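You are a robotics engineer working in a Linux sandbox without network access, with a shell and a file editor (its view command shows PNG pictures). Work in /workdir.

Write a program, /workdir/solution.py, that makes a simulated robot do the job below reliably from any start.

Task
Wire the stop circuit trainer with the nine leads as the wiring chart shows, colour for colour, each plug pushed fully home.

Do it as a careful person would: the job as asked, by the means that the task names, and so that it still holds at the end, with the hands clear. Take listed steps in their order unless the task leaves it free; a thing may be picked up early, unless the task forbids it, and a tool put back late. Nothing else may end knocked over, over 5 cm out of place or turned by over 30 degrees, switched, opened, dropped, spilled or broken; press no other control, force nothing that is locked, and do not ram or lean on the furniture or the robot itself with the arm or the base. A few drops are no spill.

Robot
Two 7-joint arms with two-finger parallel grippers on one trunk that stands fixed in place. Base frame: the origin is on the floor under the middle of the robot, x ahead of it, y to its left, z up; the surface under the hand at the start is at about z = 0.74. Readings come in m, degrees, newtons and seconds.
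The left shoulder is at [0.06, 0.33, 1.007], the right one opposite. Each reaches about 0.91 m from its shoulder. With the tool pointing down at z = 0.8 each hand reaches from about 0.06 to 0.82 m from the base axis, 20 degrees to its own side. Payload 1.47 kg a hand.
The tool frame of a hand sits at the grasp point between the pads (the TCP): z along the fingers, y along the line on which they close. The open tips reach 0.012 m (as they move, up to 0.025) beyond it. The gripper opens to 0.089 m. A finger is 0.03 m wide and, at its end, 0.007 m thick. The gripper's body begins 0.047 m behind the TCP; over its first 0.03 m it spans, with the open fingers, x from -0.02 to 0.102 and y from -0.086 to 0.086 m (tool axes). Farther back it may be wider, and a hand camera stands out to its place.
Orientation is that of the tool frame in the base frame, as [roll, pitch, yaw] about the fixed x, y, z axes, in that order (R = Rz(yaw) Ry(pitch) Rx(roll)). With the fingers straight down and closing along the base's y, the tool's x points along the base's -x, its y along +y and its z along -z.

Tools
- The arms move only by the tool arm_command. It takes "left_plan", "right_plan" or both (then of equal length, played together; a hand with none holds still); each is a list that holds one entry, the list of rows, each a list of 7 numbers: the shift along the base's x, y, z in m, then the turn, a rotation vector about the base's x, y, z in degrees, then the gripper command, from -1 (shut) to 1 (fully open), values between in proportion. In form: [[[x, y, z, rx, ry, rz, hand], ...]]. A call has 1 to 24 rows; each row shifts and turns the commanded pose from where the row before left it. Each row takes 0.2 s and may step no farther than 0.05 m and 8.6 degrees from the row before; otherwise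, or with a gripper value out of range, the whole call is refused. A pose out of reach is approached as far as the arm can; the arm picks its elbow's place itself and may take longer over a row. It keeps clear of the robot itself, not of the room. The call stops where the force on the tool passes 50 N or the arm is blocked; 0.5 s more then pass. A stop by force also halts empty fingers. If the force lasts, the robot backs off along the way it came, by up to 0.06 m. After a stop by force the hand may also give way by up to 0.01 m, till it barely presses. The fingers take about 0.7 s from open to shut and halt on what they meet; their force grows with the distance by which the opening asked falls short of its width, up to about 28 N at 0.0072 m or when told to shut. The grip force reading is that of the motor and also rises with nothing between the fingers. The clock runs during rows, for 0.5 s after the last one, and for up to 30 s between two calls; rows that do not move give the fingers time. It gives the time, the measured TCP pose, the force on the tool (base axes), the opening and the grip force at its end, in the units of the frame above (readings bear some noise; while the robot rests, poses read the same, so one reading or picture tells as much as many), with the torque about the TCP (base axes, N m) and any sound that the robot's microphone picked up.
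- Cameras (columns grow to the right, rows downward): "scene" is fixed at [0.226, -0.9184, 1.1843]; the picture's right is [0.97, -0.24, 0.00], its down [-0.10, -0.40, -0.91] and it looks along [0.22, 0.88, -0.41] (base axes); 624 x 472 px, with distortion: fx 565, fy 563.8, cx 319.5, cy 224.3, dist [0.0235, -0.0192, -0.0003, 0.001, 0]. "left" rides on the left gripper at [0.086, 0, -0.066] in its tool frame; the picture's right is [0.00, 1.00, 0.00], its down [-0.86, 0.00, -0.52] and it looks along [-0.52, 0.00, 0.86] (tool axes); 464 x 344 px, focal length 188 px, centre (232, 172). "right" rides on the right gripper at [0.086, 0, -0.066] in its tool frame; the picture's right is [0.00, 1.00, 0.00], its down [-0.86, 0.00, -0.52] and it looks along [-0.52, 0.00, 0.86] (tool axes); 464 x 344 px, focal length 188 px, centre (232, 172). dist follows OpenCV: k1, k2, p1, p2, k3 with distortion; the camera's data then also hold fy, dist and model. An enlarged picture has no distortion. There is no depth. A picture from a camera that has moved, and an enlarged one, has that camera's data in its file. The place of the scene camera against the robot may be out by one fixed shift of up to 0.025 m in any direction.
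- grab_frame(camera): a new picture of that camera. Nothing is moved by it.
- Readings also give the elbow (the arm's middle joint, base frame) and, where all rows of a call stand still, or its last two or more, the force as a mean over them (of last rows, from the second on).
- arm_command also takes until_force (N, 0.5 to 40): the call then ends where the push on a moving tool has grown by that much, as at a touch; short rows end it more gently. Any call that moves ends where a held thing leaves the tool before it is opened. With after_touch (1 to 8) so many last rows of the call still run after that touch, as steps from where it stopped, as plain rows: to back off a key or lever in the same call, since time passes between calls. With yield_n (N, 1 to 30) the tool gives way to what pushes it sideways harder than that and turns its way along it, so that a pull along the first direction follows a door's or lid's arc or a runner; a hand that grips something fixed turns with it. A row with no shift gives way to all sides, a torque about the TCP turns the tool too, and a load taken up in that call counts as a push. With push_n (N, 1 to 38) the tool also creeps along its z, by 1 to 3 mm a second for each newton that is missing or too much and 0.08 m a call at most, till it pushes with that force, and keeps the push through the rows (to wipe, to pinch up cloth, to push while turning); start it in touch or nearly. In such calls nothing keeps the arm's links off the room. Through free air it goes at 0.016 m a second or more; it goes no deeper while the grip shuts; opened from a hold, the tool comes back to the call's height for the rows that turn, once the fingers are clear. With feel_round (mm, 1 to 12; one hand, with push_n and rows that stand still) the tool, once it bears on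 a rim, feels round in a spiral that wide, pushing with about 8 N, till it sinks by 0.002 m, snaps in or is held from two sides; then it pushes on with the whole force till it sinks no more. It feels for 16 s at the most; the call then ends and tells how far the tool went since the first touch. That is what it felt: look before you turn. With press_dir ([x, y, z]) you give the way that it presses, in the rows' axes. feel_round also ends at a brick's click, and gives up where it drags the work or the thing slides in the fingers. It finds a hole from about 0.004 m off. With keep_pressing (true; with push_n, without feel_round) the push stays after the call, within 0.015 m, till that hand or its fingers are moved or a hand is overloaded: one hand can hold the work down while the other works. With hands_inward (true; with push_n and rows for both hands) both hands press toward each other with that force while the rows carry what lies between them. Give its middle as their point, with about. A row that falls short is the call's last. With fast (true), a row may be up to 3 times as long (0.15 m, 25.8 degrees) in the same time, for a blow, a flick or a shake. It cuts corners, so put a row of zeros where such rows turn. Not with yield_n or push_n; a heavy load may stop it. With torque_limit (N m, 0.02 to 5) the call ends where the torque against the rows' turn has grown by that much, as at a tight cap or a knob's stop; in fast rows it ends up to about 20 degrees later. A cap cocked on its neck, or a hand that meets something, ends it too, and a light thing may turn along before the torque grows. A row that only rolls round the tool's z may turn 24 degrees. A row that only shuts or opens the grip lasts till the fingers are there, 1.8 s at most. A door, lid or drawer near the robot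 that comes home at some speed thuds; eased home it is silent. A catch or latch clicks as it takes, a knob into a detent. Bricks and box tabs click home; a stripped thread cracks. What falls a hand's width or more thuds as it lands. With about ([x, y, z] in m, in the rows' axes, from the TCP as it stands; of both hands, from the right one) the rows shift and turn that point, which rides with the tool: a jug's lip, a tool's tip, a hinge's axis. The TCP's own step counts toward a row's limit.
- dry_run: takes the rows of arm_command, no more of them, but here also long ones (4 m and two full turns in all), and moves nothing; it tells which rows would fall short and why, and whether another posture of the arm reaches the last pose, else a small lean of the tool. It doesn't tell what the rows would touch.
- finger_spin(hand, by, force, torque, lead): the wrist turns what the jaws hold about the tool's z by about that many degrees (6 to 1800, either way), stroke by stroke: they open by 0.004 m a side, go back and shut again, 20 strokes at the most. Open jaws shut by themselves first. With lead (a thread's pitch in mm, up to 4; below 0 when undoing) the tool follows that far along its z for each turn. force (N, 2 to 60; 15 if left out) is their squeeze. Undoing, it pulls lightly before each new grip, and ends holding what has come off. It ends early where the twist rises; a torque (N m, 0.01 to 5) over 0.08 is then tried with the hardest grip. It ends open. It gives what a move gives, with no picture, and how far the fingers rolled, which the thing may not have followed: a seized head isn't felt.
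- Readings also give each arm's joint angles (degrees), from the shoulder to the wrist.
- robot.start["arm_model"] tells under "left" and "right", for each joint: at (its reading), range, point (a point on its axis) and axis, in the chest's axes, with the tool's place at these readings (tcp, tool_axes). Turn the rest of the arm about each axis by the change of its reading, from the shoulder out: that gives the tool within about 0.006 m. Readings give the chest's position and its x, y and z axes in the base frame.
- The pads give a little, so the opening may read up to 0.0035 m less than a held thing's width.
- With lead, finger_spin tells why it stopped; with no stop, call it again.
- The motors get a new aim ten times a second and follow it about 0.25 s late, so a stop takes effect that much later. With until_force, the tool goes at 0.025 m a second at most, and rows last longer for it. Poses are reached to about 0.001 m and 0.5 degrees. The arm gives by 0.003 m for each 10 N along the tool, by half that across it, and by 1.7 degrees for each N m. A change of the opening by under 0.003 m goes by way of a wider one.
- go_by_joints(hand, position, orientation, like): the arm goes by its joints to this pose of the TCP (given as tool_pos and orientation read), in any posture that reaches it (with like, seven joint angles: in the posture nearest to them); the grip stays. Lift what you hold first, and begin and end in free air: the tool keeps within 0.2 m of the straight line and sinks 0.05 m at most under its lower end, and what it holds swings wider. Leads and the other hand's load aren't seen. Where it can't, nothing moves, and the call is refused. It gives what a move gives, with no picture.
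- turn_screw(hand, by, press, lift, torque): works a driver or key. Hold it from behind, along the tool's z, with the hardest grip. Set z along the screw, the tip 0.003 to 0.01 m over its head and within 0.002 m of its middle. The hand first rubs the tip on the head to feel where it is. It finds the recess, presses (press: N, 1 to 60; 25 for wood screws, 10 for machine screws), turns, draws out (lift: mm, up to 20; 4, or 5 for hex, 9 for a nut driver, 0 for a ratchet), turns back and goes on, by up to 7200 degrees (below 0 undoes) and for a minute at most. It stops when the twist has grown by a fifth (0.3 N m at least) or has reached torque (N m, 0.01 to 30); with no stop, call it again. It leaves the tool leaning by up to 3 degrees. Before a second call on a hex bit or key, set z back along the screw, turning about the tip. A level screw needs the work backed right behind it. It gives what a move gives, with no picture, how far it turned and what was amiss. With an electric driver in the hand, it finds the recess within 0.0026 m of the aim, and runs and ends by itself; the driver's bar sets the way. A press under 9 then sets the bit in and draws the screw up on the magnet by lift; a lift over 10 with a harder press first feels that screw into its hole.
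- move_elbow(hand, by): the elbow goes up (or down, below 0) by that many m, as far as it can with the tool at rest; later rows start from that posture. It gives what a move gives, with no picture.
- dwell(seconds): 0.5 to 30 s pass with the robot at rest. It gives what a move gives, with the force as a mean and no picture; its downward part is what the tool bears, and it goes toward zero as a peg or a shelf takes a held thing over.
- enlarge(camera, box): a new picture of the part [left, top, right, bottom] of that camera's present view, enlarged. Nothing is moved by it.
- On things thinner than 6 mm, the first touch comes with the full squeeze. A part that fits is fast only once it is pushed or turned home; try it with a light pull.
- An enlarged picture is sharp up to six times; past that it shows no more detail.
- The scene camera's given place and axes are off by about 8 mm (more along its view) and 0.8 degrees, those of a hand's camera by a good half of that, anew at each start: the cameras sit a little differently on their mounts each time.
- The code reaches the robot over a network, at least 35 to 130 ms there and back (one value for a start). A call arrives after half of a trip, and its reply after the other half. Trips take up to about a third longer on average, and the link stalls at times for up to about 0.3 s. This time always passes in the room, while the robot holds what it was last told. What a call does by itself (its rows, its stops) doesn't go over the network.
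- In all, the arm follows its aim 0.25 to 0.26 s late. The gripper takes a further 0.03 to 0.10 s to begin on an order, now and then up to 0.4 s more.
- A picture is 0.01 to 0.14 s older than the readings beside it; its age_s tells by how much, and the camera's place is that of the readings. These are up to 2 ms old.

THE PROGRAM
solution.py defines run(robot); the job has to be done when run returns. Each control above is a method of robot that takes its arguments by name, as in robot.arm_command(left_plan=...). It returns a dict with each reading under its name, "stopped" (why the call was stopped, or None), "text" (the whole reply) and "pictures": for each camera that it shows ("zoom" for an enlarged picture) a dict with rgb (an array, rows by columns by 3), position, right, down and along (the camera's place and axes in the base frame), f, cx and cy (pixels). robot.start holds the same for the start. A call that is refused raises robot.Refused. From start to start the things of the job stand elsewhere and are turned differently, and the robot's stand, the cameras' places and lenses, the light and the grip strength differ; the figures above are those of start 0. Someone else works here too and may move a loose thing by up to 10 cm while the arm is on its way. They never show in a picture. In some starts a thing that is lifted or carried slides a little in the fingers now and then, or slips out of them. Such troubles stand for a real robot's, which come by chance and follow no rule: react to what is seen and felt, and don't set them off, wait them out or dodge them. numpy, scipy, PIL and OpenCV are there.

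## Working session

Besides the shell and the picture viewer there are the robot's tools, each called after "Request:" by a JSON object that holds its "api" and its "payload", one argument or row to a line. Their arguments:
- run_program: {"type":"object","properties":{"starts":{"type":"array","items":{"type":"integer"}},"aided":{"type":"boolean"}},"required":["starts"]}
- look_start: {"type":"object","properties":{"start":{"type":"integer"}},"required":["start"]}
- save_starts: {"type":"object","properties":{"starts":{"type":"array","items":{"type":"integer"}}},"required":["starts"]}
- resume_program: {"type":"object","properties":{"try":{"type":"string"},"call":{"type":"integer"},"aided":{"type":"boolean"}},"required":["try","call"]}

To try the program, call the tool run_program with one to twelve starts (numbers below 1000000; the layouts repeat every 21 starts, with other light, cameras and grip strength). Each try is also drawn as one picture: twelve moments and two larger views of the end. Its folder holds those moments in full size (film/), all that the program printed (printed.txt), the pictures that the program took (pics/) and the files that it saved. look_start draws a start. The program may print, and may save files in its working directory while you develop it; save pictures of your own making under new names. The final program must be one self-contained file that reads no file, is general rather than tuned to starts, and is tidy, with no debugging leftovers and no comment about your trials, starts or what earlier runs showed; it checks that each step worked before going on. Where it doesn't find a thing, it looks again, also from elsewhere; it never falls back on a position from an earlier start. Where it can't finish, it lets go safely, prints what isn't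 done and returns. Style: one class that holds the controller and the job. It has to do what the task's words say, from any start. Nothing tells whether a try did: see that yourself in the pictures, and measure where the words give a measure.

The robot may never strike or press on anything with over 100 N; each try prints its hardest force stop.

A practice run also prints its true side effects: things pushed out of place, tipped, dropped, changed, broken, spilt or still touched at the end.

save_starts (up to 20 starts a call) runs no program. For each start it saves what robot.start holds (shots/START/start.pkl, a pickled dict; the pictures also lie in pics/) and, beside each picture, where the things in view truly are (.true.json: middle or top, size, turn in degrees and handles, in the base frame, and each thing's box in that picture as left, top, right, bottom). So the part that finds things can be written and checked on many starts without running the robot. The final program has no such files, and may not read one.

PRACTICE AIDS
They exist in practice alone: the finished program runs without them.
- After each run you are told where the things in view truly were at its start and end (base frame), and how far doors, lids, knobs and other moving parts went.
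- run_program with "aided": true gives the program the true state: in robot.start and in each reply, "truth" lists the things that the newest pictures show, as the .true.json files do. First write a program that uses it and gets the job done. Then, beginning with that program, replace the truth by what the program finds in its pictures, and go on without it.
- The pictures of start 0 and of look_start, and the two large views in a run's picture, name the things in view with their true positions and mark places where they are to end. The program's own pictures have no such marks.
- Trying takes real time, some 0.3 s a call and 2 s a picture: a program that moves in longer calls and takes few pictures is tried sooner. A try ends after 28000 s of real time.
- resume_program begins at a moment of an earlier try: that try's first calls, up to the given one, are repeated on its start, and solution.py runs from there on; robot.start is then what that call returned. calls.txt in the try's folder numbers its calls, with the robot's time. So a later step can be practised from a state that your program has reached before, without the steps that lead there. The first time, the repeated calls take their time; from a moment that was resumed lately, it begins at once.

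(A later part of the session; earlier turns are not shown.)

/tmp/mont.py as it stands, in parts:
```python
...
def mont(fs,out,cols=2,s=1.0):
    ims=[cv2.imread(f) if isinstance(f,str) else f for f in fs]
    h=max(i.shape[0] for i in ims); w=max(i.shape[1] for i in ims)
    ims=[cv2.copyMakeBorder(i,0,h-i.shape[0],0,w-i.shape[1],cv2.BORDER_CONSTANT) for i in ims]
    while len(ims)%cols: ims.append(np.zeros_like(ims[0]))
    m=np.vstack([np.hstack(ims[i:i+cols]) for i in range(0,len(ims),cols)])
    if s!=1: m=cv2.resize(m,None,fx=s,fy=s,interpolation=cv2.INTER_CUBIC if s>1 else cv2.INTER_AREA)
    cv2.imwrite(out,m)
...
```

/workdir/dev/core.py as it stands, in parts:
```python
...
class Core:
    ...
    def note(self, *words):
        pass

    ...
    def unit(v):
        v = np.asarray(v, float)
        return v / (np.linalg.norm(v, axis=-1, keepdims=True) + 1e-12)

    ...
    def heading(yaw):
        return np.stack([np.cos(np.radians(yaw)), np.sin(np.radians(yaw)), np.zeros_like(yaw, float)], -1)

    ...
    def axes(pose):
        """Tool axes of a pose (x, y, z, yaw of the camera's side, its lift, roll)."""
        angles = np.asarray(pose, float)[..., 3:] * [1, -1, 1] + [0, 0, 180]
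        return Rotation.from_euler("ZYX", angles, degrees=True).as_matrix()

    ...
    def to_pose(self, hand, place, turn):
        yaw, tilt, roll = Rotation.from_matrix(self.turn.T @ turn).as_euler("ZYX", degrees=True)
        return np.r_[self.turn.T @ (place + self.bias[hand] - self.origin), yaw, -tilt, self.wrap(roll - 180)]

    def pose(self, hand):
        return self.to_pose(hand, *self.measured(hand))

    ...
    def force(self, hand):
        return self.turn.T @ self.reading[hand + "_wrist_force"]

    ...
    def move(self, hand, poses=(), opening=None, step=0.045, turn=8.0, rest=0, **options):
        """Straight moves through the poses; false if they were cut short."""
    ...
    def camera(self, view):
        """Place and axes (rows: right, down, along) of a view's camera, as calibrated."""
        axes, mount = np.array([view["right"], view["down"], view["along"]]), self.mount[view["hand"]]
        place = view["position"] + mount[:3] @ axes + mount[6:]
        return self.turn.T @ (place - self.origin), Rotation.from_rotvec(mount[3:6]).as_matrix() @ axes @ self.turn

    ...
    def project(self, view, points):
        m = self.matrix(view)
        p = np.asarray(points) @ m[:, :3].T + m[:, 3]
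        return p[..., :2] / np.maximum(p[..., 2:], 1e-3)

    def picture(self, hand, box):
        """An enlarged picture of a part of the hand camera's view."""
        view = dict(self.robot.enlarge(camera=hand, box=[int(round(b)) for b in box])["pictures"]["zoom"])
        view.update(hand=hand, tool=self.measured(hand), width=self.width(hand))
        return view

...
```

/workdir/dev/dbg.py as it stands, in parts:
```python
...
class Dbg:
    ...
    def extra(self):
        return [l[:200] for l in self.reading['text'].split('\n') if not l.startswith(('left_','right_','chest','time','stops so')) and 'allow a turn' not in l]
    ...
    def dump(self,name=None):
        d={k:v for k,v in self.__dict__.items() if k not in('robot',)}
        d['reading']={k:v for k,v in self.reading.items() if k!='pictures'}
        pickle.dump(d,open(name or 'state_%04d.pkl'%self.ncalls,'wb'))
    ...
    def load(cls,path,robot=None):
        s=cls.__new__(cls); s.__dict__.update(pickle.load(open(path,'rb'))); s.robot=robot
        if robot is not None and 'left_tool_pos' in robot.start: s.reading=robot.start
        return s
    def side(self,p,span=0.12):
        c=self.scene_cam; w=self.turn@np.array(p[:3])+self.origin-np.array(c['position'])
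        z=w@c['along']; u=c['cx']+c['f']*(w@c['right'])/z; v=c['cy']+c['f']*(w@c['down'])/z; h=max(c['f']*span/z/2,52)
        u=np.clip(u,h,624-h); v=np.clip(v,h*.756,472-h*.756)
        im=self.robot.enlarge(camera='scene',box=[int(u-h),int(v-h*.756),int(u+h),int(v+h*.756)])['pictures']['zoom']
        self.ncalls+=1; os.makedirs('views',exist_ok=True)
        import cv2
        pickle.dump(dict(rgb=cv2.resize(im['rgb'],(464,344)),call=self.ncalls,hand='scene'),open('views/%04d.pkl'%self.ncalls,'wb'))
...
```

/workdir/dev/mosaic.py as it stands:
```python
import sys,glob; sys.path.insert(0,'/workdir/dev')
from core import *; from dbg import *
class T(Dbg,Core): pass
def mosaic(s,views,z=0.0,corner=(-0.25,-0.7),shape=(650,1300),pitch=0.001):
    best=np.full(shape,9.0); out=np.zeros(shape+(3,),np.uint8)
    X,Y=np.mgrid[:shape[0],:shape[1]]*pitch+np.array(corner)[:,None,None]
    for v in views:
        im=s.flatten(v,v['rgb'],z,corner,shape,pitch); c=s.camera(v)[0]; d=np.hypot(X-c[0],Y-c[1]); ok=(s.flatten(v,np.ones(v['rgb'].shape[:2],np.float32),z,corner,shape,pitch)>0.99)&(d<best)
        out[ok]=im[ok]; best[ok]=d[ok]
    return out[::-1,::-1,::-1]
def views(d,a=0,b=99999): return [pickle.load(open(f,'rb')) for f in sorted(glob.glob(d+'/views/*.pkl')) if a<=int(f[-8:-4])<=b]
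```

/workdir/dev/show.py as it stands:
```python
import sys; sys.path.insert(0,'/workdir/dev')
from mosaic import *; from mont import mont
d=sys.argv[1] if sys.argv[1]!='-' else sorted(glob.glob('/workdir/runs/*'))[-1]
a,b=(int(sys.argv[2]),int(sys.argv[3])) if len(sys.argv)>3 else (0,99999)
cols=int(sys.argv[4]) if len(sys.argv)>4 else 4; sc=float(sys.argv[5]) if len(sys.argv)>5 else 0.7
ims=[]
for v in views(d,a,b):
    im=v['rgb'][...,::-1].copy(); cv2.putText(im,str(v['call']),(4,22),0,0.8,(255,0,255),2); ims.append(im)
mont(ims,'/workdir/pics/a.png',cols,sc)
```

Request:
{"api": "resume_program", "payload": {
  "try": "008_start1",
  "call": 27
}}

```text
start 1: the program ran to its end; ended at 79 s after 28 calls; force stops 0; side effects: none; picture: runs/012_start1/film.png
truly, at the start (base frame, m): yellow lead middle [0.659, 0.391, 0.746]; yellow plug middle [0.785, 0.367, 0.746], turned -55.0 degrees; yellow plug middle [0.577, 0.285, 0.746], turned 4.0 degrees; yellow lead middle [0.616, 0.322, 0.751]; yellow plug middle [0.545, 0.416, 0.746], turned 83.0 degrees; yellow plug middle [0.554, 0.339, 0.746], turned 82.0 degrees; green lead middle [0.672, 0.37, 0.752]; green plug middle [0.747, 0.459, 0.746], turned 80.0 degrees; green plug middle [0.639, 0.408, 0.745], turned -62.0 degrees; green lead middle [0.75, 0.067, 0.753]; green plug middle [0.694, 0.145, 0.768], turned -90.0 degrees; green plug middle [0.66, 0.003, 0.747], turned -52.0 degrees; black lead middle [0.695, -0.092, 0.758]; black plug middle [0.644, 0.04, 0.747], turned -5.0 degrees; black plug middle [0.638, -0.186, 0.747], turned -93.0 degrees; blue lead middle [0.67, 0.096, 0.765]
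truly, at the end (base frame, m): yellow lead middle [0.659, 0.391, 0.746]; yellow plug middle [0.785, 0.367, 0.746], turned -55.0 degrees; yellow plug middle [0.577, 0.285, 0.746], turned 4.0 degrees; yellow lead middle [0.616, 0.322, 0.751]; yellow plug middle [0.545, 0.416, 0.746], turned 83.0 degrees; yellow plug middle [0.554, 0.339, 0.746], turned 82.0 degrees; green lead middle [0.672, 0.37, 0.752]; green plug middle [0.747, 0.459, 0.746], turned 80.0 degrees; green plug middle [0.639, 0.408, 0.745], turned -62.0 degrees; green lead middle [0.75, 0.067, 0.753]; green plug middle [0.694, 0.145, 0.768], turned -90.0 degrees; green plug middle [0.66, 0.003, 0.747], turned -52.0 degrees; black lead middle [0.695, -0.092, 0.758]; black plug middle [0.644, 0.04, 0.747], turned -5.0 degrees; black plug middle [0.638, -0.186, 0.747], turned -93.0 degrees; blue lead middle [0.67, 0.096, 0.765]
```

```bash
cd /workdir; python dev/show.py - 0 999 5 0.75; cut -c1-200 runs/012_start1/log.txt
```

```text
[  43   65.5     1] no [ 0.064 -0.066  0.006] (0.12, 0, 0.2)
```

View /workdir/pics/a.png

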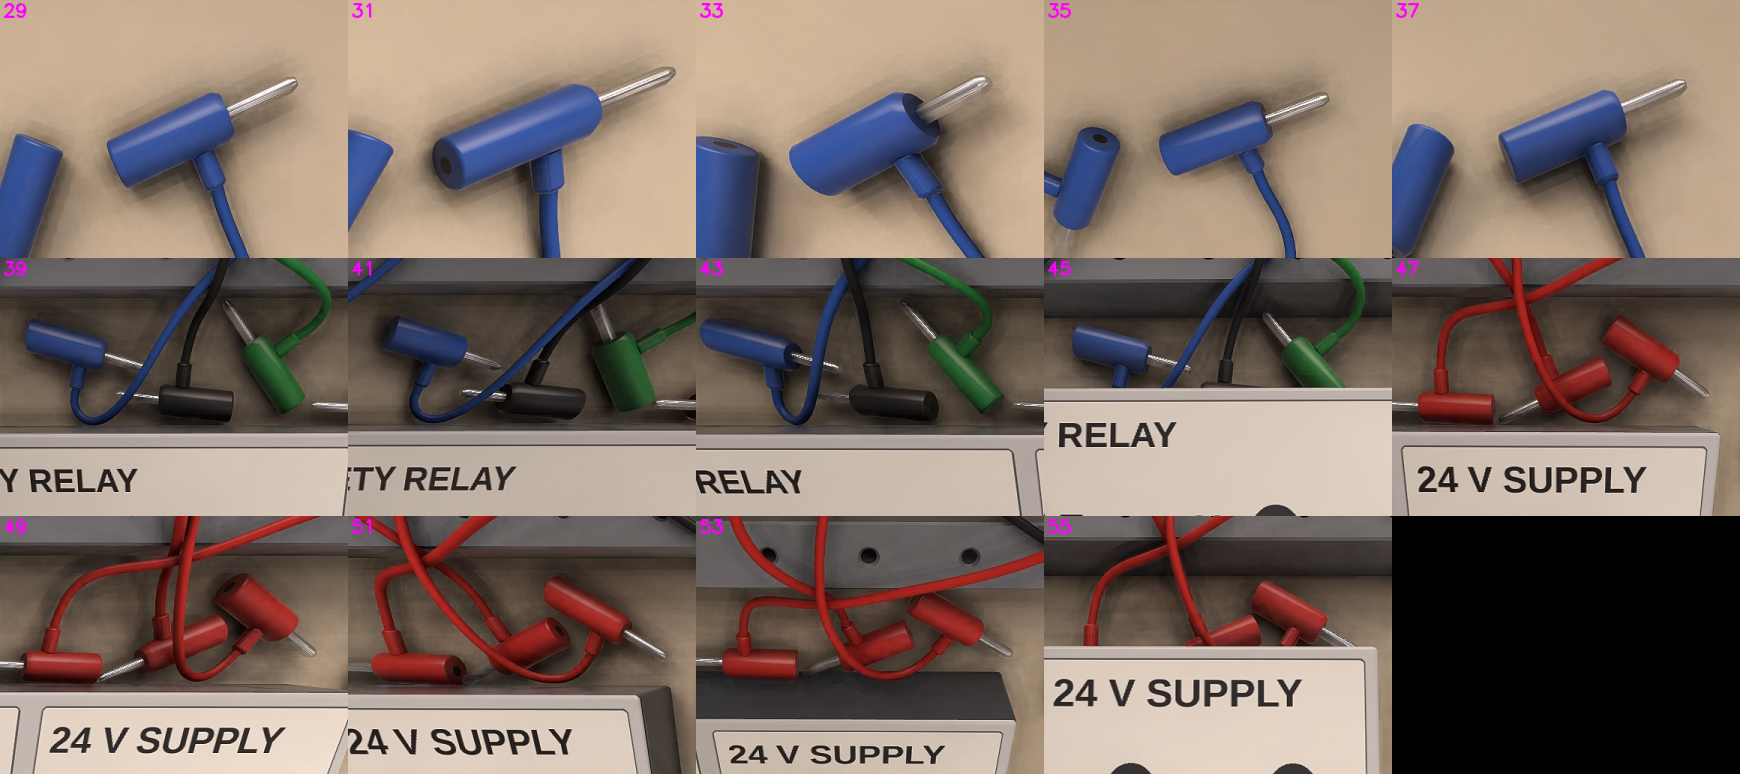

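```bash
cd /workdir; cat > /tmp/f.py <<'E'
import sys; sys.path.insert(0,'/workdir/dev')
from mosaic import *; from mont import mont
d='/workdir/runs/012_start1'
s=T.load(d+'/end.pkl'); V=views(d,29,37)
r=np.array([-0.045,-0.3645,0.006]); dd=s.heading(-66.4); u=np.cross([0,0,1],dd)
ims=[]
for v in (V[0],V[4],V[3]):
    c=s.camera(v)[0]; uu=s.unit(np.cross(c-r-0.02*dd,dd))
    a,b=np.mgrid[-0.01:0.02:0.0001,-0.004:0.052:0.0001]
    px=s.project(v,r+b[...,None]*dd-a[...,None]*uu).astype(np.float32)
    im=cv2.remap(v['rgb'][...,::-1].copy(),px[...,0],px[...,1],cv2.INTER_CUBIC)
    f=im.astype(float); m=(f[...,0]-f[...,2])/(f.sum(2)+1); L=np.clip((m+0.11)/0.45,0,1)
    print([ (t,round((L[:200,40+t*10]>0.4).sum()/10,1), round(np.flatnonzero(L[:200,40+t*10]>0.4).mean()/10-10,1)) for t in (1,3,6,10,14,17,25,27,28,29)])
    print('len',np.flatnonzero(L[100]>0.4)[[0,-1]]/10-4,'outlet',np.flatnonzero(L[200]>0.4)[[0,-1]]/10-4,'cable',np.flatnonzero(L[280]>0.4)[[0,-1]]/10-4)
    im[::50,::3]=255; im[::3,40::50]=255; ims.append(im)
mont(ims,'pics/a.png',2,1.3)
E
python /tmp/f.py
```

```text
[(1, np.float64(11.5), np.float64(0.4)), (3, np.float64(11.9), np.float64(0.4)), (6, np.float64(12.0), np.float64(0.3)), (10, np.float64(12.0), np.float64(0.3)), (14, np.float64(12.0), np.float64(0.3)), (17, np.float64(12.1), np.float64(0.4)), (25, np.float64(12.0), np.float64(0.3)), (27, np.float64(11.9), np.float64(0.3)), (28, np.float64(12.0), np.float64(0.2)), (29, np.float64(11.5), np.float64(0.3))]
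len [ 0.2 30.9] outlet [18.9 24.4] cable [19.7 22.9]
[(1, np.float64(11.8), np.float64(-0.2)), (3, np.float64(12.0), np.float64(-0.2)), (6, np.float64(12.0), np.float64(-0.2)), (10, np.float64(12.0), np.float64(-0.2)), (14, np.float64(12.0), np.float64(-0.2)), (17, np.float64(12.2), np.float64(-0.1)), (25, np.float64(13.0), np.float64(0.5)), (27, np.float64(11.8), np.float64(-0.3)), (28, np.float64(11.8), np.float64(-0.3)), (29, np.float64(11.4), np.float64(-0.2))]
len [ 0.9 31.5] outlet [19.2 25. ] cable [20.6 23.9]
[(1, np.float64(11.8), np.float64(0.6)), (3, np.float64(12.0), np.float64(0.6)), (6, np.float64(12.0), np.float64(0.6)), (10, np.float64(12.0), np.float64(0.6)), (14, np.float64(11.9), np.float64(0.5)), (17, np.float64(12.0), np.float64(0.6)), (25, np.float64(14.6), np.float64(1.9)), (27, np.float64(12.1), np.float64(0.5)), (28, np.float64(11.9), np.float64(0.5)), (29, np.float64(10.9), np.float64(0.5))]
len [-1.2 29.7] outlet [20.  25.3] cable [21.7 24.7]
```

View /workdir/pics/a.png

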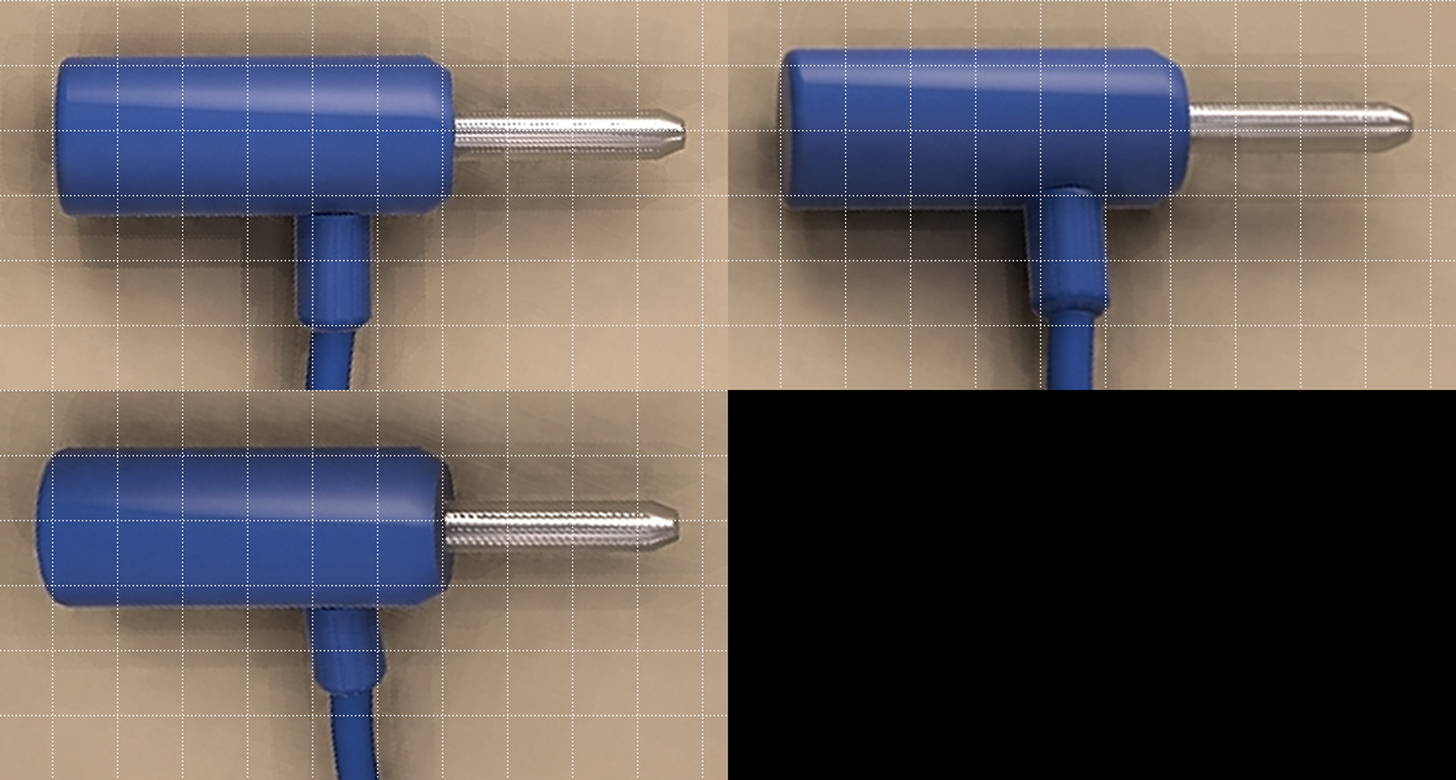

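```bash
cd /workdir
cat > /tmp/f.py <<'E'
import sys; sys.path.insert(0,'/workdir/dev')
from mosaic import *
d='/workdir/runs/011_start1'
s=T.load(d+'/end.pkl'); v=[v for v in views(d) if v['call']==53][0]
P=s.to_pose('right',*v['tool']); R=s.axes(P)
def circ(x,t,r):
    a=np.radians(x[3]); dd=np.array([np.sin(a),0,np.cos(a)]); w=np.array([np.cos(a),0,-np.sin(a)]); th=np.linspace(0,2*np.pi,181)[:,None]
    return s.project(v,P[:3]+(x[:3]+t*dd+r*(np.cos(th)*w+np.sin(th)*[0,1,0]))@R.T)
f=v['rgb'].astype(float); L=np.clip(((f[...,2]-f[...,0])/(f.sum(2)+1)+0.05)/0.3,0,1)
for r in (90,95,100): print(r,L[r,195:270].sum())
def res(x):
    rear=circ(x,0,0.0053); hole=circ(x,0,0.0); r2=circ(x,0.0007,0.006)
    fr=np.vstack([circ(x,0.028,0.006),circ(x,0.030,0.0046)]); tip=np.vstack([circ(x,0.048,0.001),circ(x,0.0455,0.0019)])
    return [hole[0,1]+.5-204.4,hole[0,0]+.5-(1254.5/1.8-464),max(r2[:,1].max(),rear[:,1].max())+.5-225.6,fr[:,1].min()+.5-78.3,tip[:,1].min()+.5-45.5,np.ptp(circ(x,0.028,0.006)[:,0])-L[100,200:270].sum()]
f=optimize.least_squares(res,[-0.007,0,0.012,10],x_scale=[.001,.001,.001,1]); print(f.x,f.fun)
a=np.radians(f.x[3]); print('tip',f.x[:3]+0.048*np.array([np.sin(a),0,np.cos(a)]))
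for z in (0.014,0.017,0.02,0.023):
    g=optimize.least_squares(lambda y:res([y[0],y[1],z,y[2]])[:5],[-0.007,0,10],x_scale=[.001,.001,1]); x=[*g.x[:2],z,g.x[2]]; a=np.radians(x[3]); print(np.array(x),np.array(res(x)),np.array(x[:3])+0.048*np.array([np.sin(a),0,np.cos(a)]))
E
python /tmp/f.py
```

```text
90 41.94550033682041
95 44.81653371306496
100 47.21713810159532
[-0.0128  0.0005  0.0305  5.4511] [ 0.8756 -0.0002 -3.1709  4.0563 -1.638   6.0634]
tip [-0.0083  0.0005  0.0783]
[ 0.0051  0.0004  0.014  -3.6734] [-1.1239 -0.0007  2.4639 -1.8956  0.6876 14.2165] [0.002  0.0004 0.0619]
[ 0.0018  0.0004  0.017  -2.0893] [-0.7787 -0.0003  1.2324 -0.5522  0.148  12.535 ] [0.0001 0.0004 0.065 ]
[-0.0014  0.0004  0.02   -0.4548] [-0.3731  0.      0.1755  0.5475 -0.3589 10.9518] [-0.0018  0.0004  0.068 ]
[-0.0047  0.0004  0.023   1.2098] [ 0.031   0.0003 -0.8132  1.5375 -0.8134  9.4597] [-0.0036  0.0004  0.071 ]
```

```bash
cd /workdir; tail -3 runs/011_start1/calls.txt; cat > solution.py <<'E'
import sys; sys.path.insert(0,'/workdir/dev')
from core import *; from dbg import *
class T(Dbg,Core): pass
def run(robot):
    s=T.load('/workdir/runs/011_start1/end.pkl',robot); s.verbose=1
    h='right'; B=(170,160,294,252)
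    tip=np.array([-0.0012,0.0004,0.067])
    def at(p,yaw=0,tilt=0):
        q=np.array([0,0,0,yaw,tilt,0.]); q[:3]=np.array(p)-s.axes(q)@tip; return q
    S=s.sockets['N']
    s.move(h,at(S+[0.02,0,0.006]),rest=2)
    s.move(h,at(S+[0.02,0,-0.004]),until_force=2,step=0.001); P=s.pose(h); s.note('touch',P[2]-S[2]); tip[2]=P[2]-S[2]
    s.move(h,[at(S+[0.02,0,0.004]),at(S+[0,0,0.004])],rest=2,step=0.01)
    s.move(h,at(S+[0,0,0.001]),rest=2); s.picture(h,B); s.side(S+[0,0,0.02])
    for z in (-0.002,-0.005,-0.008,-0.011,-0.014,-0.017,-0.019,-0.021,-0.023):
        ok=s.move(h,at(S+[0,0,z]),step=0.001,rest=3); s.note(z,(s.pose(h)-at(S))[:3],s.force(h),s.reading[h+'_ft_torque'])
        if z in(-0.005,-0.014,-0.019,-0.023): s.picture(h,B); s.side(S+[0,0,0.02])
        if s.force(h)[2]>20: break
    s.move(h,opening=0.02); s.move(h,at(S+[0,0,0.02])); s.picture(h,B); s.side(S+[0,0,0.02])
    s.dump('end.pkl')
E
```

```text
51 67.9 s arm_command
52 70.0 s arm_command
53 70.0 s enlarge
```

Request:
{"api": "resume_program", "payload": {
  "try": "011_start1",
  "call": 53
}}

```text
start 1: the program ran to its end; ended at 97 s after 27 calls; force stops 0; side effects: none; picture: runs/013_start1/film.png
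truly, at the start (base frame, m): yellow lead middle [0.659, 0.391, 0.746]; yellow plug middle [0.785, 0.367, 0.746], turned -55.0 degrees; yellow plug middle [0.577, 0.285, 0.746], turned 4.0 degrees; yellow lead middle [0.616, 0.322, 0.751]; yellow plug middle [0.545, 0.416, 0.746], turned 83.0 degrees; yellow plug middle [0.554, 0.339, 0.746], turned 82.0 degrees; green lead middle [0.672, 0.37, 0.752]; green plug middle [0.747, 0.459, 0.746], turned 80.0 degrees; green plug middle [0.639, 0.408, 0.745], turned -62.0 degrees; green lead middle [0.75, 0.067, 0.753]; green plug middle [0.694, 0.145, 0.768], turned -90.0 degrees; green plug middle [0.66, 0.003, 0.747], turned -52.0 degrees; black lead middle [0.695, -0.092, 0.758]; black plug middle [0.644, 0.04, 0.747], turned -5.0 degrees; black plug middle [0.638, -0.186, 0.747], turned -93.0 degrees; blue lead middle [0.67, 0.096, 0.765]
truly, at the end (base frame, m): yellow lead middle [0.659, 0.391, 0.746]; yellow plug middle [0.577, 0.285, 0.746], turned 4.0 degrees; yellow lead middle [0.616, 0.322, 0.751]; yellow plug middle [0.545, 0.416, 0.746], turned 83.0 degrees; yellow plug middle [0.554, 0.339, 0.746], turned 82.0 degrees; green lead middle [0.672, 0.37, 0.752]; green plug middle [0.639, 0.408, 0.745], turned -62.0 degrees; green lead middle [0.75, 0.067, 0.753]; green plug middle [0.694, 0.145, 0.768], turned -90.0 degrees; green plug middle [0.66, 0.003, 0.747], turned -52.0 degrees; black lead middle [0.695, -0.092, 0.758]; black plug middle [0.644, 0.04, 0.747], turned -5.0 degrees; black plug middle [0.637, -0.186, 0.747], turned -93.0 degrees; blue lead middle [0.67, 0.096, 0.765]; blue plug middle [0.645, 0.194, 0.747], turned 140.0 degrees; blue plug middle [0.654, 0.075, 0.745], turned -16.0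 degrees
```

```bash
cd /workdir; python dev/show.py - 0 999 4 0.8; cut -c1-250 runs/013_start1/log.txt
```

```text
[  54   73.4     1]   cmd right 4  [-0.0208 -0.2233  0.1064 -0.0238 -0.     -0.2   ] w 0.012 F [ 0.1 -0.7  0.4]  
[  55   75.2     1]   cmd right 11 {'until_force': 2} [-0.0198 -0.2248  0.1038 -0.1238 -0.     -0.2   ] w 0.012 F [-0.4  0.  -0.2]  ["stopped in row 6 (right hand): the force on the tool changed by as much as was asked; the commanded pose now lies on
[  55   75.2     1] touch 0.06907451951882099
[  56   76.8     1]   cmd right 5  [-0.0388 -0.2246  0.1089 -0.1238  0.1     0.2   ] w 0.012 F [ 0.4 -0.1 -0.8]  
[  57   77.9     1]   cmd right 3  [-0.0388 -0.2245  0.1059 -0.1238  0.1     0.2   ] w 0.012 F [ 0.1  0.4 -0.2]  
[  60   80.0     1]   cmd right 7  [-0.0385 -0.2242  0.1027 -0.1238  0.2     0.1   ] w 0.012 F [ 0.2 -1.7  1.8]  
[  60   80.0     1] -0.002 [ 0.0003  0.0004 -0.0011] [ 0.1904 -1.7011  1.8   ] [-0.06, -0.03, -0.02]
[  61   81.8     1]   cmd right 6  [-0.039  -0.2251  0.0991 -0.1238  0.2     0.    ] w 0.012 F [-0.5 -1.1  1.1]  
[  61   81.8     1] -0.005 [-0.0002 -0.0005 -0.0047] [-0.5062 -1.0972  1.1   ] [-0.11, -0.03, 0.0]
[  64   83.7     1]   cmd right 6  [-0.0382 -0.2248  0.0979 -0.0238  0.1     0.1   ] w 0.012 F [-1.1 -0.8  2.2]  
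[  64   83.7     1] -0.008 [ 0.0006 -0.0002 -0.0059] [-1.1045 -0.7938  2.2   ] [-0.08, 0.04, 0.01]
[  65   85.5     1]   cmd right 6  [-0.0381 -0.2249  0.0945 -0.0238  0.1     0.2   ] w 0.012 F [-0.8 -0.3  2.4]  
[  65   85.5     1] -0.011 [ 0.0007 -0.0003 -0.0093] [-0.8017 -0.2955  2.4   ] [-0.07, 0.09, 0.01]
[  66   87.2     1]   cmd right 6  [-0.0381 -0.2249  0.0927 -0.0238  0.1     0.2   ] w 0.012 F [-1.3 -1.3  4.3]  
[  66   87.2     1] -0.014 [ 0.0007 -0.0003 -0.0111] [-1.3073 -1.2926  4.3   ] [-0.04, 0.09, 0.0]
[  69   89.2     1]   cmd right 6  [-0.0371 -0.2249  0.0915 -0.0238  0.1     0.3   ] w 0.012 F [-1.6 -1.5  5.6]  
[  69   89.2     1] -0.017 [ 0.0017 -0.0003 -0.0123] [-1.6085 -1.4909  5.6   ] [-0.06, 0.09, 0.04]
[  70   90.7     1]   cmd right 5  [-0.0369 -0.2247  0.091  -0.1238  0.2     0.2   ] w 0.012 F [-1.5 -0.9  8.8]  
[  70   90.7     1] -0.019 [ 0.0019 -0.0001 -0.0128] [-1.5051 -0.8915  8.8   ] [-0.1, 0.1, -0.01]
[  73   92.6     1]   cmd right 6  [-0.0358 -0.2243  0.0902 -0.0238  0.2     0.4   ] w 0.012 F [-4.1 -2.1 11.9]  
[  73   92.6     1] -0.021 [ 0.003   0.0003 -0.0136] [-4.1118 -2.0768 11.9   ] [-0.09, 0.13, 0.05]
[  74   94.2     1]   cmd right 5  [-0.036  -0.2244  0.0898 -0.1238  0.4     0.4   ] w 0.012 F [-1.3 -2.3 13.8]  
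[  74   94.2     1] -0.023 [ 0.0028  0.0002 -0.014 ] [-1.313  -2.2926 13.8   ] [-0.11, 0.09, 0.02]
[  77   96.2     1]   cmd right 1  [-0.0367 -0.2247  0.0897 -0.1238  0.4     0.4   ] w 0.02 F [-0.1 -1.   0.4]  
[  78   97.1     1]   cmd right 1  [-0.0377 -0.2224  0.1245 -0.0238  0.2     0.3   ] w 0.02 F [-0.2  0.   0.6]  
```

View /workdir/pics/a.png

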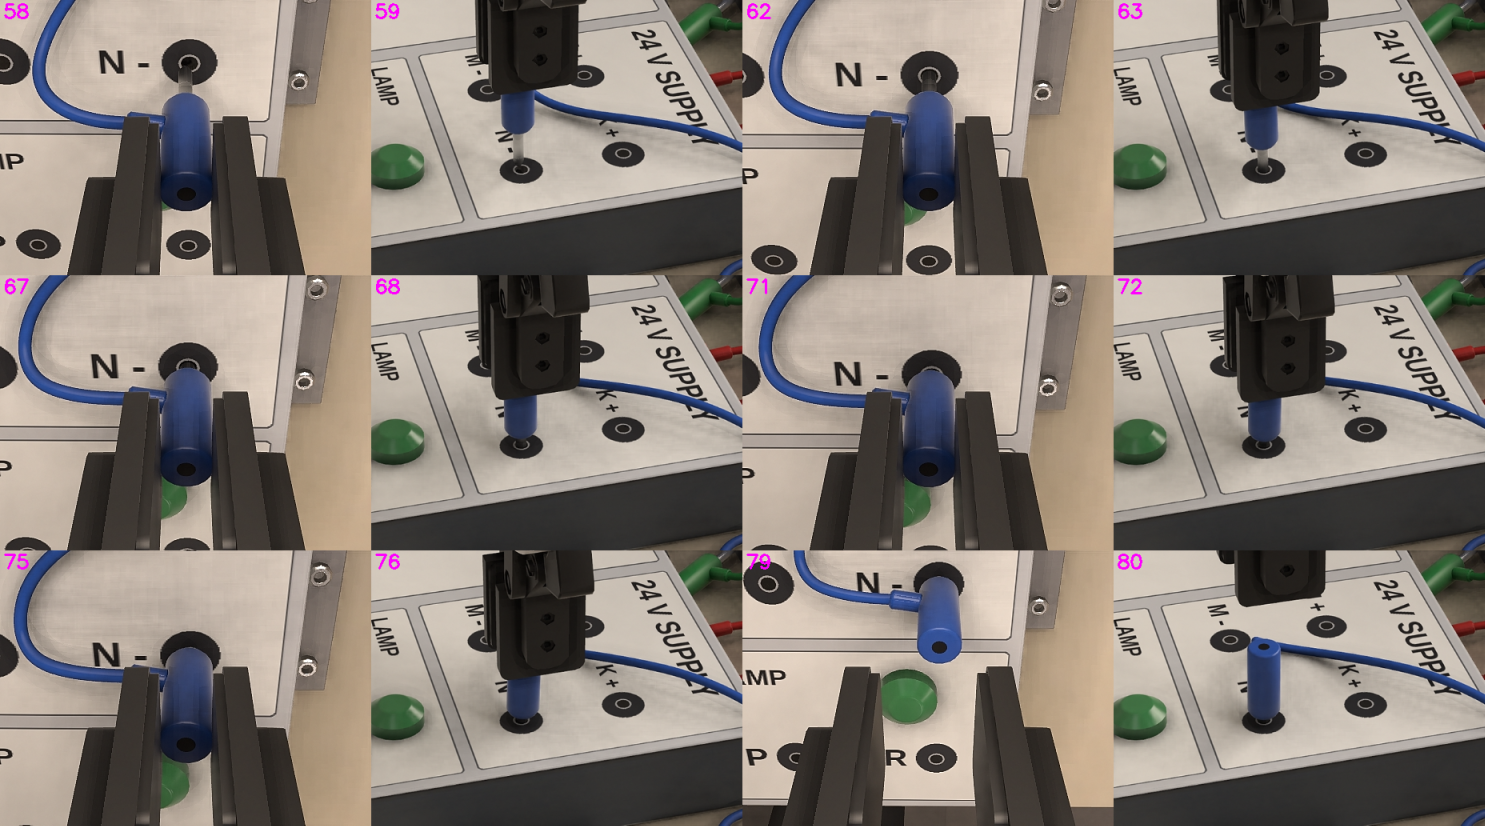

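```bash
cd /workdir; cat > solution.py <<'E'
import sys; sys.path.insert(0,'/workdir/dev')
from core import *; from dbg import *
class T(Dbg,Core): pass
def run(robot):
    s=T.load('/workdir/runs/013_start1/end.pkl',robot); s.verbose=1
    h='right'; B=(170,160,294,252)
    S=s.sockets['N']
    P=np.r_[S+[0,0,0.030+0.0255+0.008],0,0,0]
    s.move(h,P+[0,0,0.01,0,0,0],opening=0.0,rest=3)
    s.move(h,P-[0,0,0.012,0,0,0],until_force=2,step=0.001); s.note('touch',s.pose(h)[2]-S[2]-0.0255)
    for f in (8,14,18,22,26,30,36):
        s.move(h,rest=8,push_n=f); s.note(f,s.pose(h)[2]-S[2]-0.0255,s.force(h),s.extra())
        if f in (14,22,30,36): s.side(S+[0,0,0.02])
    s.move(h,P+[0,0,0.003,0,0,0],rest=1)
    s.move(h,P-[0,0,0.012,0,0,0],until_force=2,step=0.001); s.note('touch',s.pose(h)[2]-S[2]-0.0255)
    s.move(h,P+[0,0,0.03,0,0,0],opening=0.03,rest=2); s.picture(h,B); s.side(S+[0,0,0.02])
    s.dump('end.pkl'); s.note(s.reading['text'])
E
```

```text
(no output)
```

Request:
{"api": "resume_program", "payload": {
  "try": "013_start1",
  "call": 80
}}

```text
start 1: the program ran to its end; ended at 121 s after 18 calls; force stops 0; side effects: none; picture: runs/014_start1/film.png
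truly, at the start (base frame, m): yellow lead middle [0.659, 0.391, 0.746]; yellow plug middle [0.785, 0.367, 0.746], turned -55.0 degrees; yellow plug middle [0.577, 0.285, 0.746], turned 4.0 degrees; yellow lead middle [0.616, 0.322, 0.751]; yellow plug middle [0.545, 0.416, 0.746], turned 83.0 degrees; yellow plug middle [0.554, 0.339, 0.746], turned 82.0 degrees; green lead middle [0.672, 0.37, 0.752]; green plug middle [0.747, 0.459, 0.746], turned 80.0 degrees; green plug middle [0.639, 0.408, 0.745], turned -62.0 degrees; green lead middle [0.75, 0.067, 0.753]; green plug middle [0.694, 0.145, 0.768], turned -90.0 degrees; green plug middle [0.66, 0.003, 0.747], turned -52.0 degrees; black lead middle [0.695, -0.092, 0.758]; black plug middle [0.644, 0.04, 0.747], turned -5.0 degrees; black plug middle [0.638, -0.186, 0.747], turned -93.0 degrees; blue lead middle [0.67, 0.096, 0.765]
truly, at the end (base frame, m): yellow lead middle [0.659, 0.391, 0.746]; yellow plug middle [0.785, 0.367, 0.746], turned -55.0 degrees; yellow plug middle [0.577, 0.285, 0.746], turned 4.0 degrees; yellow lead middle [0.616, 0.322, 0.751]; yellow plug middle [0.545, 0.416, 0.746], turned 83.0 degrees; yellow plug middle [0.554, 0.339, 0.746], turned 82.0 degrees; green lead middle [0.672, 0.37, 0.752]; green plug middle [0.639, 0.408, 0.745], turned -62.0 degrees; green lead middle [0.75, 0.067, 0.753]; green plug middle [0.694, 0.145, 0.768], turned -90.0 degrees; green plug middle [0.66, 0.003, 0.747], turned -52.0 degrees; black lead middle [0.695, -0.092, 0.758]; black plug middle [0.644, 0.04, 0.747], turned -5.0 degrees; black plug middle [0.637, -0.186, 0.747], turned -93.0 degrees; blue lead middle [0.67, 0.096, 0.765]; blue plug middle [0.645, 0.194, 0.747], turned 140.0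 degrees
```

```bash
cd /workdir; python dev/show.py - 0 999 3 0.9; cut -c1-330 runs/014_start1/log.txt | grep -v "cmd right 8" | head -20
```

```text
[  81   98.2     1]   cmd right 4  [-0.0395 -0.2249  0.1078 -0.1238  0.2     0.3   ] w 0.0 F [ 0.   0.7 -0.1]  
[  82  102.5     1]   cmd right 22 {'until_force': 2} [-0.0393 -0.2255  0.0916 -0.1238  0.2     0.3   ] w 0.0 F [1.  0.2 0.7]  ["stopped in row 19 (right hand): the force on the tool changed by as much as was asked; the commanded pose now lies on the row's line, as far along as the tool got"]
[  82  102.5     1] touch 0.031374519518821004
[  83  104.7     1] 8 0.03147451951882099 [-2.505  -0.8859  7.3   ] []
[  84  106.8     1] 14 0.030274519518821017 [-4.6112 -1.974  12.7   ] []
[  86  109.1     1] 18 0.030174519518821028 [-4.7135 -2.3734 16.3   ] []
[  87  111.2     1] 22 0.030174519518821028 [-6.4219 -3.8638 22.1   ] []
[  89  113.5     1] 26 0.030174519518821028 [-8.527  -4.7519 26.8   ] []
[  90  115.6     1] 30 0.030174519518821028 [-9.8275 -4.8445 30.3   ] []
[  92  117.9     1] 36 0.030174519518821028 [-15.4325  -5.7129  37.6   ] []
[  94  118.9     1]   cmd right 2  [-0.0371 -0.2245  0.0902  0.2762  0.1    -0.1   ] w 0.0 F [-3.  -1.7 17.9]  
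[  95  120.1     1]   cmd right 16 {'until_force': 2} [-0.0381 -0.2243  0.0904  0.2762  0.1    -0.1   ] w 0.0 F [-0.5 -0.1  0.8]  ["stopped in row 3 (right hand): the force on the tool changed by as much as was asked; the commanded pose now lies on the row's line, as far along as the tool got"]
[  95  120.1     1] touch 0.030174519518821028
[  96  121.2     1]   cmd right 3  [-0.0452 -0.2245  0.1258 -0.2238 -0.3     0.    ] w 0.03 F [0.3 0.4 0. ]  
[  98  121.2     1] time_s: 121.2
left_tool_pos: [0.3553, 0.537, 1.1603]
left_orientation: [-179.9, -0.1, 35.0]
left_wrist_force: [-0.3, 0.9, 0.3]
left_mean force: [-0.14, -0.15, -0.1]
left_ft_torque: [-0.03, 0.01, -0.03]
```

View /workdir/pics/a.png

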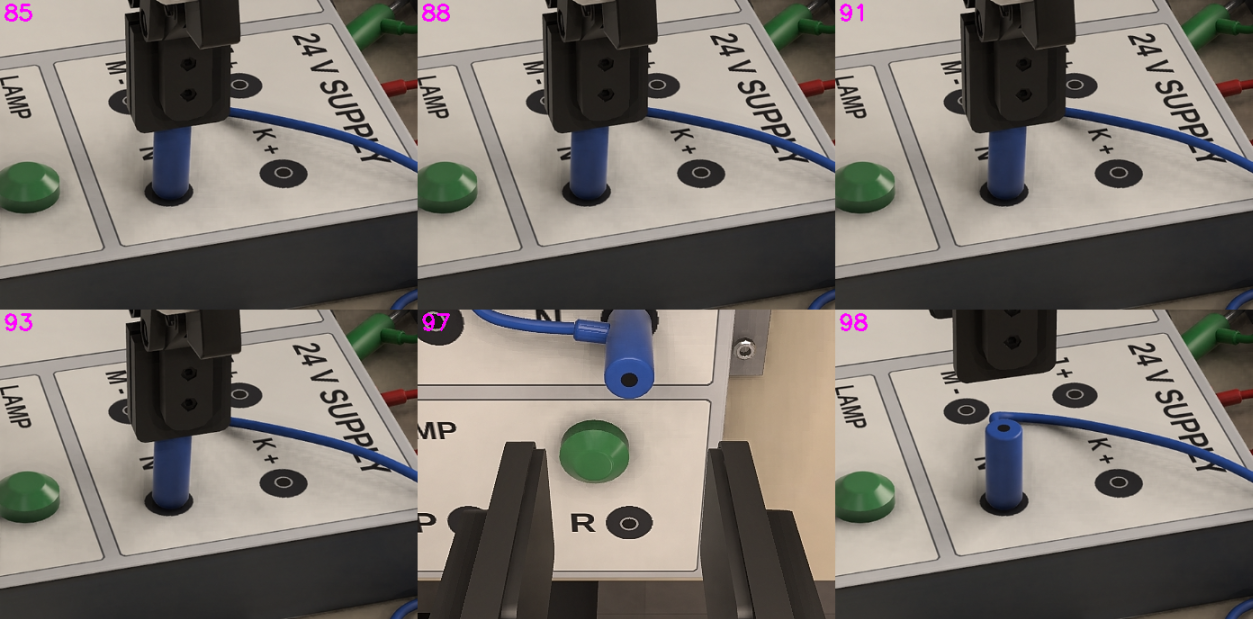

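```bash
cd /workdir
cat > /tmp/f.py <<'E'
import sys; sys.path.insert(0,'/workdir/dev')
from mosaic import *; from mont import mont
def grid(m,c,sh,p,st=0.01):
    m=m.copy()
    for x in np.arange(np.ceil(c[0]/st)*st,c[0]+sh[0]*p,st):
        r=int(round(sh[0]-1-(x-c[0])/p)); m[r,::6]=(255,0,255); cv2.putText(m,'%.0f'%(x*1000),(0,r),0,0.35,(255,255,0))
    for y in np.arange(np.ceil(c[1]/st)*st,c[1]+sh[1]*p,st*2):
        k=int(round(sh[1]-1-(y-c[1])/p)); m[::6,k]=(255,0,255); cv2.putText(m,'%.0f'%(y*1000),(k,sh[0]-3),0,0.35,(255,255,0))
    return m
d='/workdir/runs/008_start4'; s=T.load(d+'/end.pkl'); V=views(d,T.load(d+'/setup.pkl').ncalls+1); C=views(d,0,T.load(d+'/setup.pkl').ncalls)
a=grid(mosaic(s,V,0.0347,(-0.17,-0.3),(600,1300),0.0004),(-0.17,-0.3),(600,1300),0.0004)
b=grid(mosaic(s,V,0.022,(0.08,-0.39),(150,1750),0.0004),(0.08,-0.39),(150,1750),0.0004)
cv2.imwrite('pics/a.png',np.vstack([np.pad(a,((0,0),(0,450),(0,0))),b]))
E
python /tmp/f.py
```

```text
(no output)
```

View /workdir/pics/a.png

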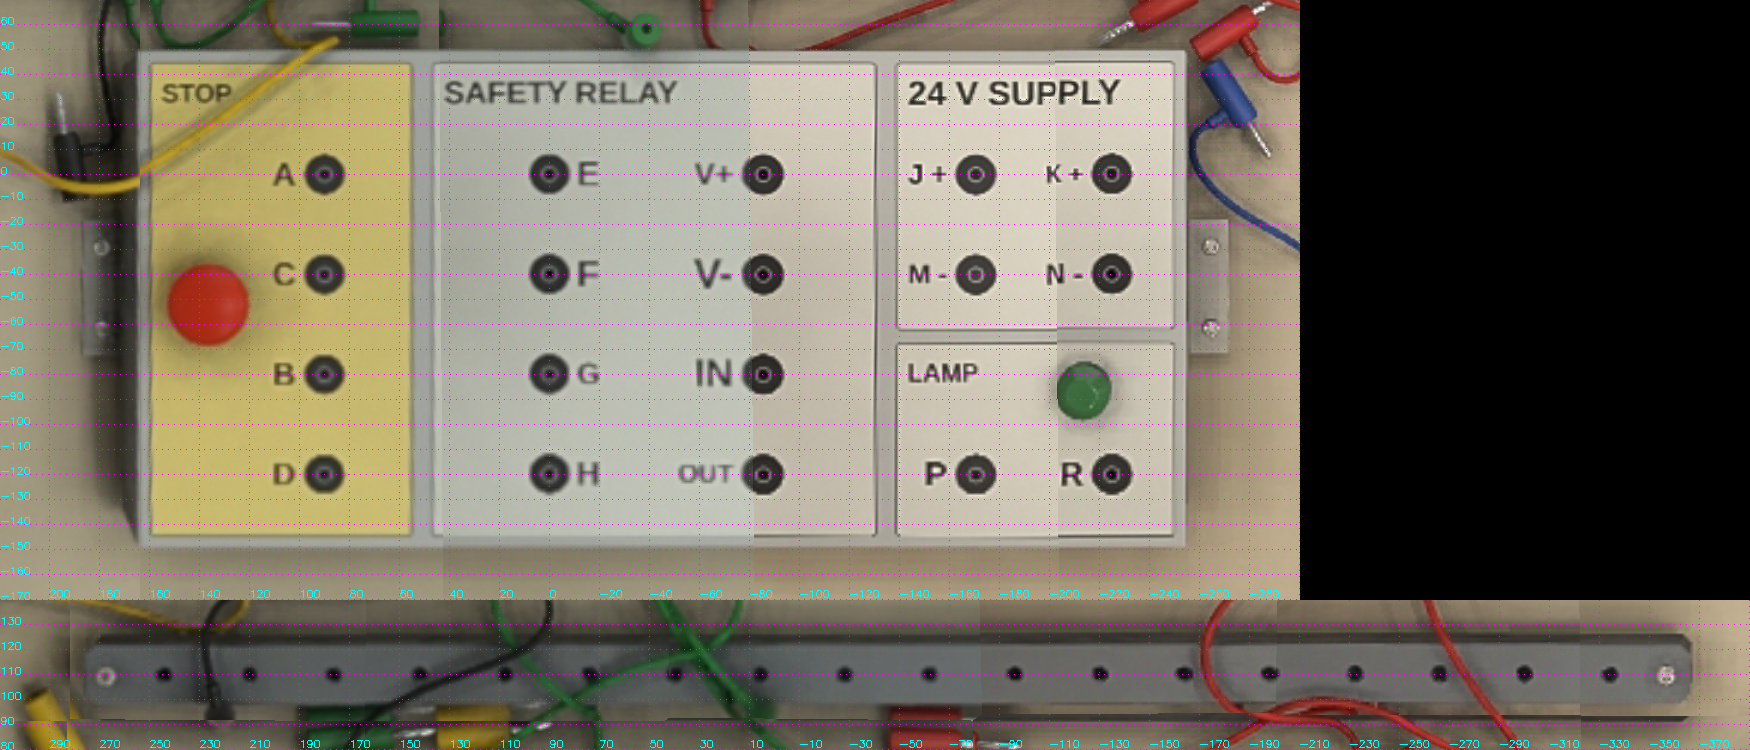

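```bash
cd /workdir; cat > /tmp/f.py <<'E'
import sys; sys.path.insert(0,'/workdir/dev')
from mosaic import *
def tri(s,obs):
    A=np.zeros((3,3)); b=np.zeros(3)
    for v,u in obs:
        c,R=s.camera(v); d=s.unit(np.array([(u[0]-v['cx']+.5)/v['f'],(u[1]-v['cy']+.5)/v['f'],1])@R); M=np.eye(3)-np.outer(d,d); A+=M; b+=M@c
    return np.linalg.solve(A,b)
def blob(s,V,p,test,rad):
    obs=[]
    for v in V:
        u=s.project(v,np.array(p)); r=rad*v['f']/np.linalg.norm(s.camera(v)[0]-p)
        if not(r<u[0]<464-r and r<u[1]<300-r): continue
        Y,X=np.mgrid[:344,:464]; m=test(v['rgb'].astype(float))&(np.hypot(X-u[0],Y-u[1])<r)
        if m.sum()>5: obs.append((v,(X[m].mean(),Y[m].mean())))
    return (tri(s,obs)*1000).round(1) if len(obs)>1 else None
for k in (1,2,3,4,5,6,7,8,9,11,14,15):
    d='/workdir/runs/008_start%d'%k; s=T.load(d+'/end.pkl'); V=views(d,T.load(d+'/setup.pkl').ncalls+1)
    hole=lambda f:f.max(2)<32
    print(k,blob(s,V,[-0.05,0.135,0.06],lambda f:f[...,0]>2.5*f[...,1],0.025),blob(s,V,[-0.085,-0.212,0.04],lambda f:f[...,1]>1.3*f[...,0],0.018),blob(s,V,[0.11,-0.3315,0.022],hole,0.006),blob(s,V,[0.11,0.2465,0.022],hole,0.006))
E
python /tmp/f.py; python - <<'E'
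import sys; sys.path.insert(0,'/workdir/dev')
from mosaic import *; from mont import mont
ims=[]
for d in ('008_start4','008_start2'):
  d='/workdir/runs/'+d; s=T.load(d+'/end.pkl')
  for v in views(d,0,28):
    u=s.project(v,np.array([-0.05,0.135,0.05])); c=s.camera(v)[0]; e=np.degrees(np.arctan2(c[2]-0.05,np.hypot(c[0]+.05,c[1]-.135)))
    if 40<u[0]<424 and 40<u[1]<300 and e<50:
        im=cv2.resize(cv2.getRectSubPix(v['rgb'][...,::-1].copy(),(80,80),tuple(u)),None,fx=3,fy=3,interpolation=cv2.INTER_CUBIC)
        for z in (0.0347,0.06):
            for q in s.project(v,np.array([-0.05,0.135,z])+0.015*s.heading(np.arange(0,360,15.))): cv2.circle(im,tuple(((q-u+40)*3).astype(int)),1,(255,255,0))
        ims.append(im)
mont(ims[:6],'/workdir/pics/a.png',6)
E
```

```text
1 [-49.2 135.2  47.1] [ -87.4 -214.4   37.9] [ 109.2 -334.4   21.1] [111.5 244.   21.3]
2 [-49.9 135.   48. ] [ -86.5 -214.    37.7] [ 110.1 -334.    21.1] [110.4 243.   22.1]
3 [-48.6 134.7  48.7] [ -86.7 -214.    37.9] [ 109.1 -334.5   21.3] [111.4 243.3  20.8]
4 [-49.8 135.   47.4] [ -85.9 -214.1   37.7] [ 110.1 -333.9   21.1] [109.8 243.9  21.1]
5 [-50.6 135.4  47.2] [ -85.6 -213.8   37.5] [ 110.9 -333.6   20.7] [109.2 244.3  20.5]
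6 [-50.4 134.9  47.5] [ -86.1 -214.1   37.7] [ 110.5 -334.    20.8] [109.1 244.2  20.2]
7 [-50.2 135.1  47.2] [ -85.8 -214.3   38.2] [ 110.1 -334.1   20.8] [109.5 244.3  21.7]
8 [-49.6 135.   47.6] [ -85.9 -214.2   37.5] [ 110.1 -334.2   21. ] [110.4 243.8  20.9]
9 [-50.6 135.2  47.5] [ -86.6 -213.9   37.6] [ 109.1 -333.5   23.1] [109.5 244.4  20.8]
11 [-49.8 135.4  48.1] [ -85.9 -213.8   37.7] [ 109.8 -333.8   21. ] [110.1 244.2  21.1]
14 [-49.6 135.4  47.7] [ -86.6 -214.1   37.1] [ 109.4 -333.7   20.3] [110.2 244.2  21.6]
15 [-49.8 134.8  48.2] [ -85.5 -214.    37.9] [ 110.3 -333.8   20.8] [109.8 243.9  21.3]
```

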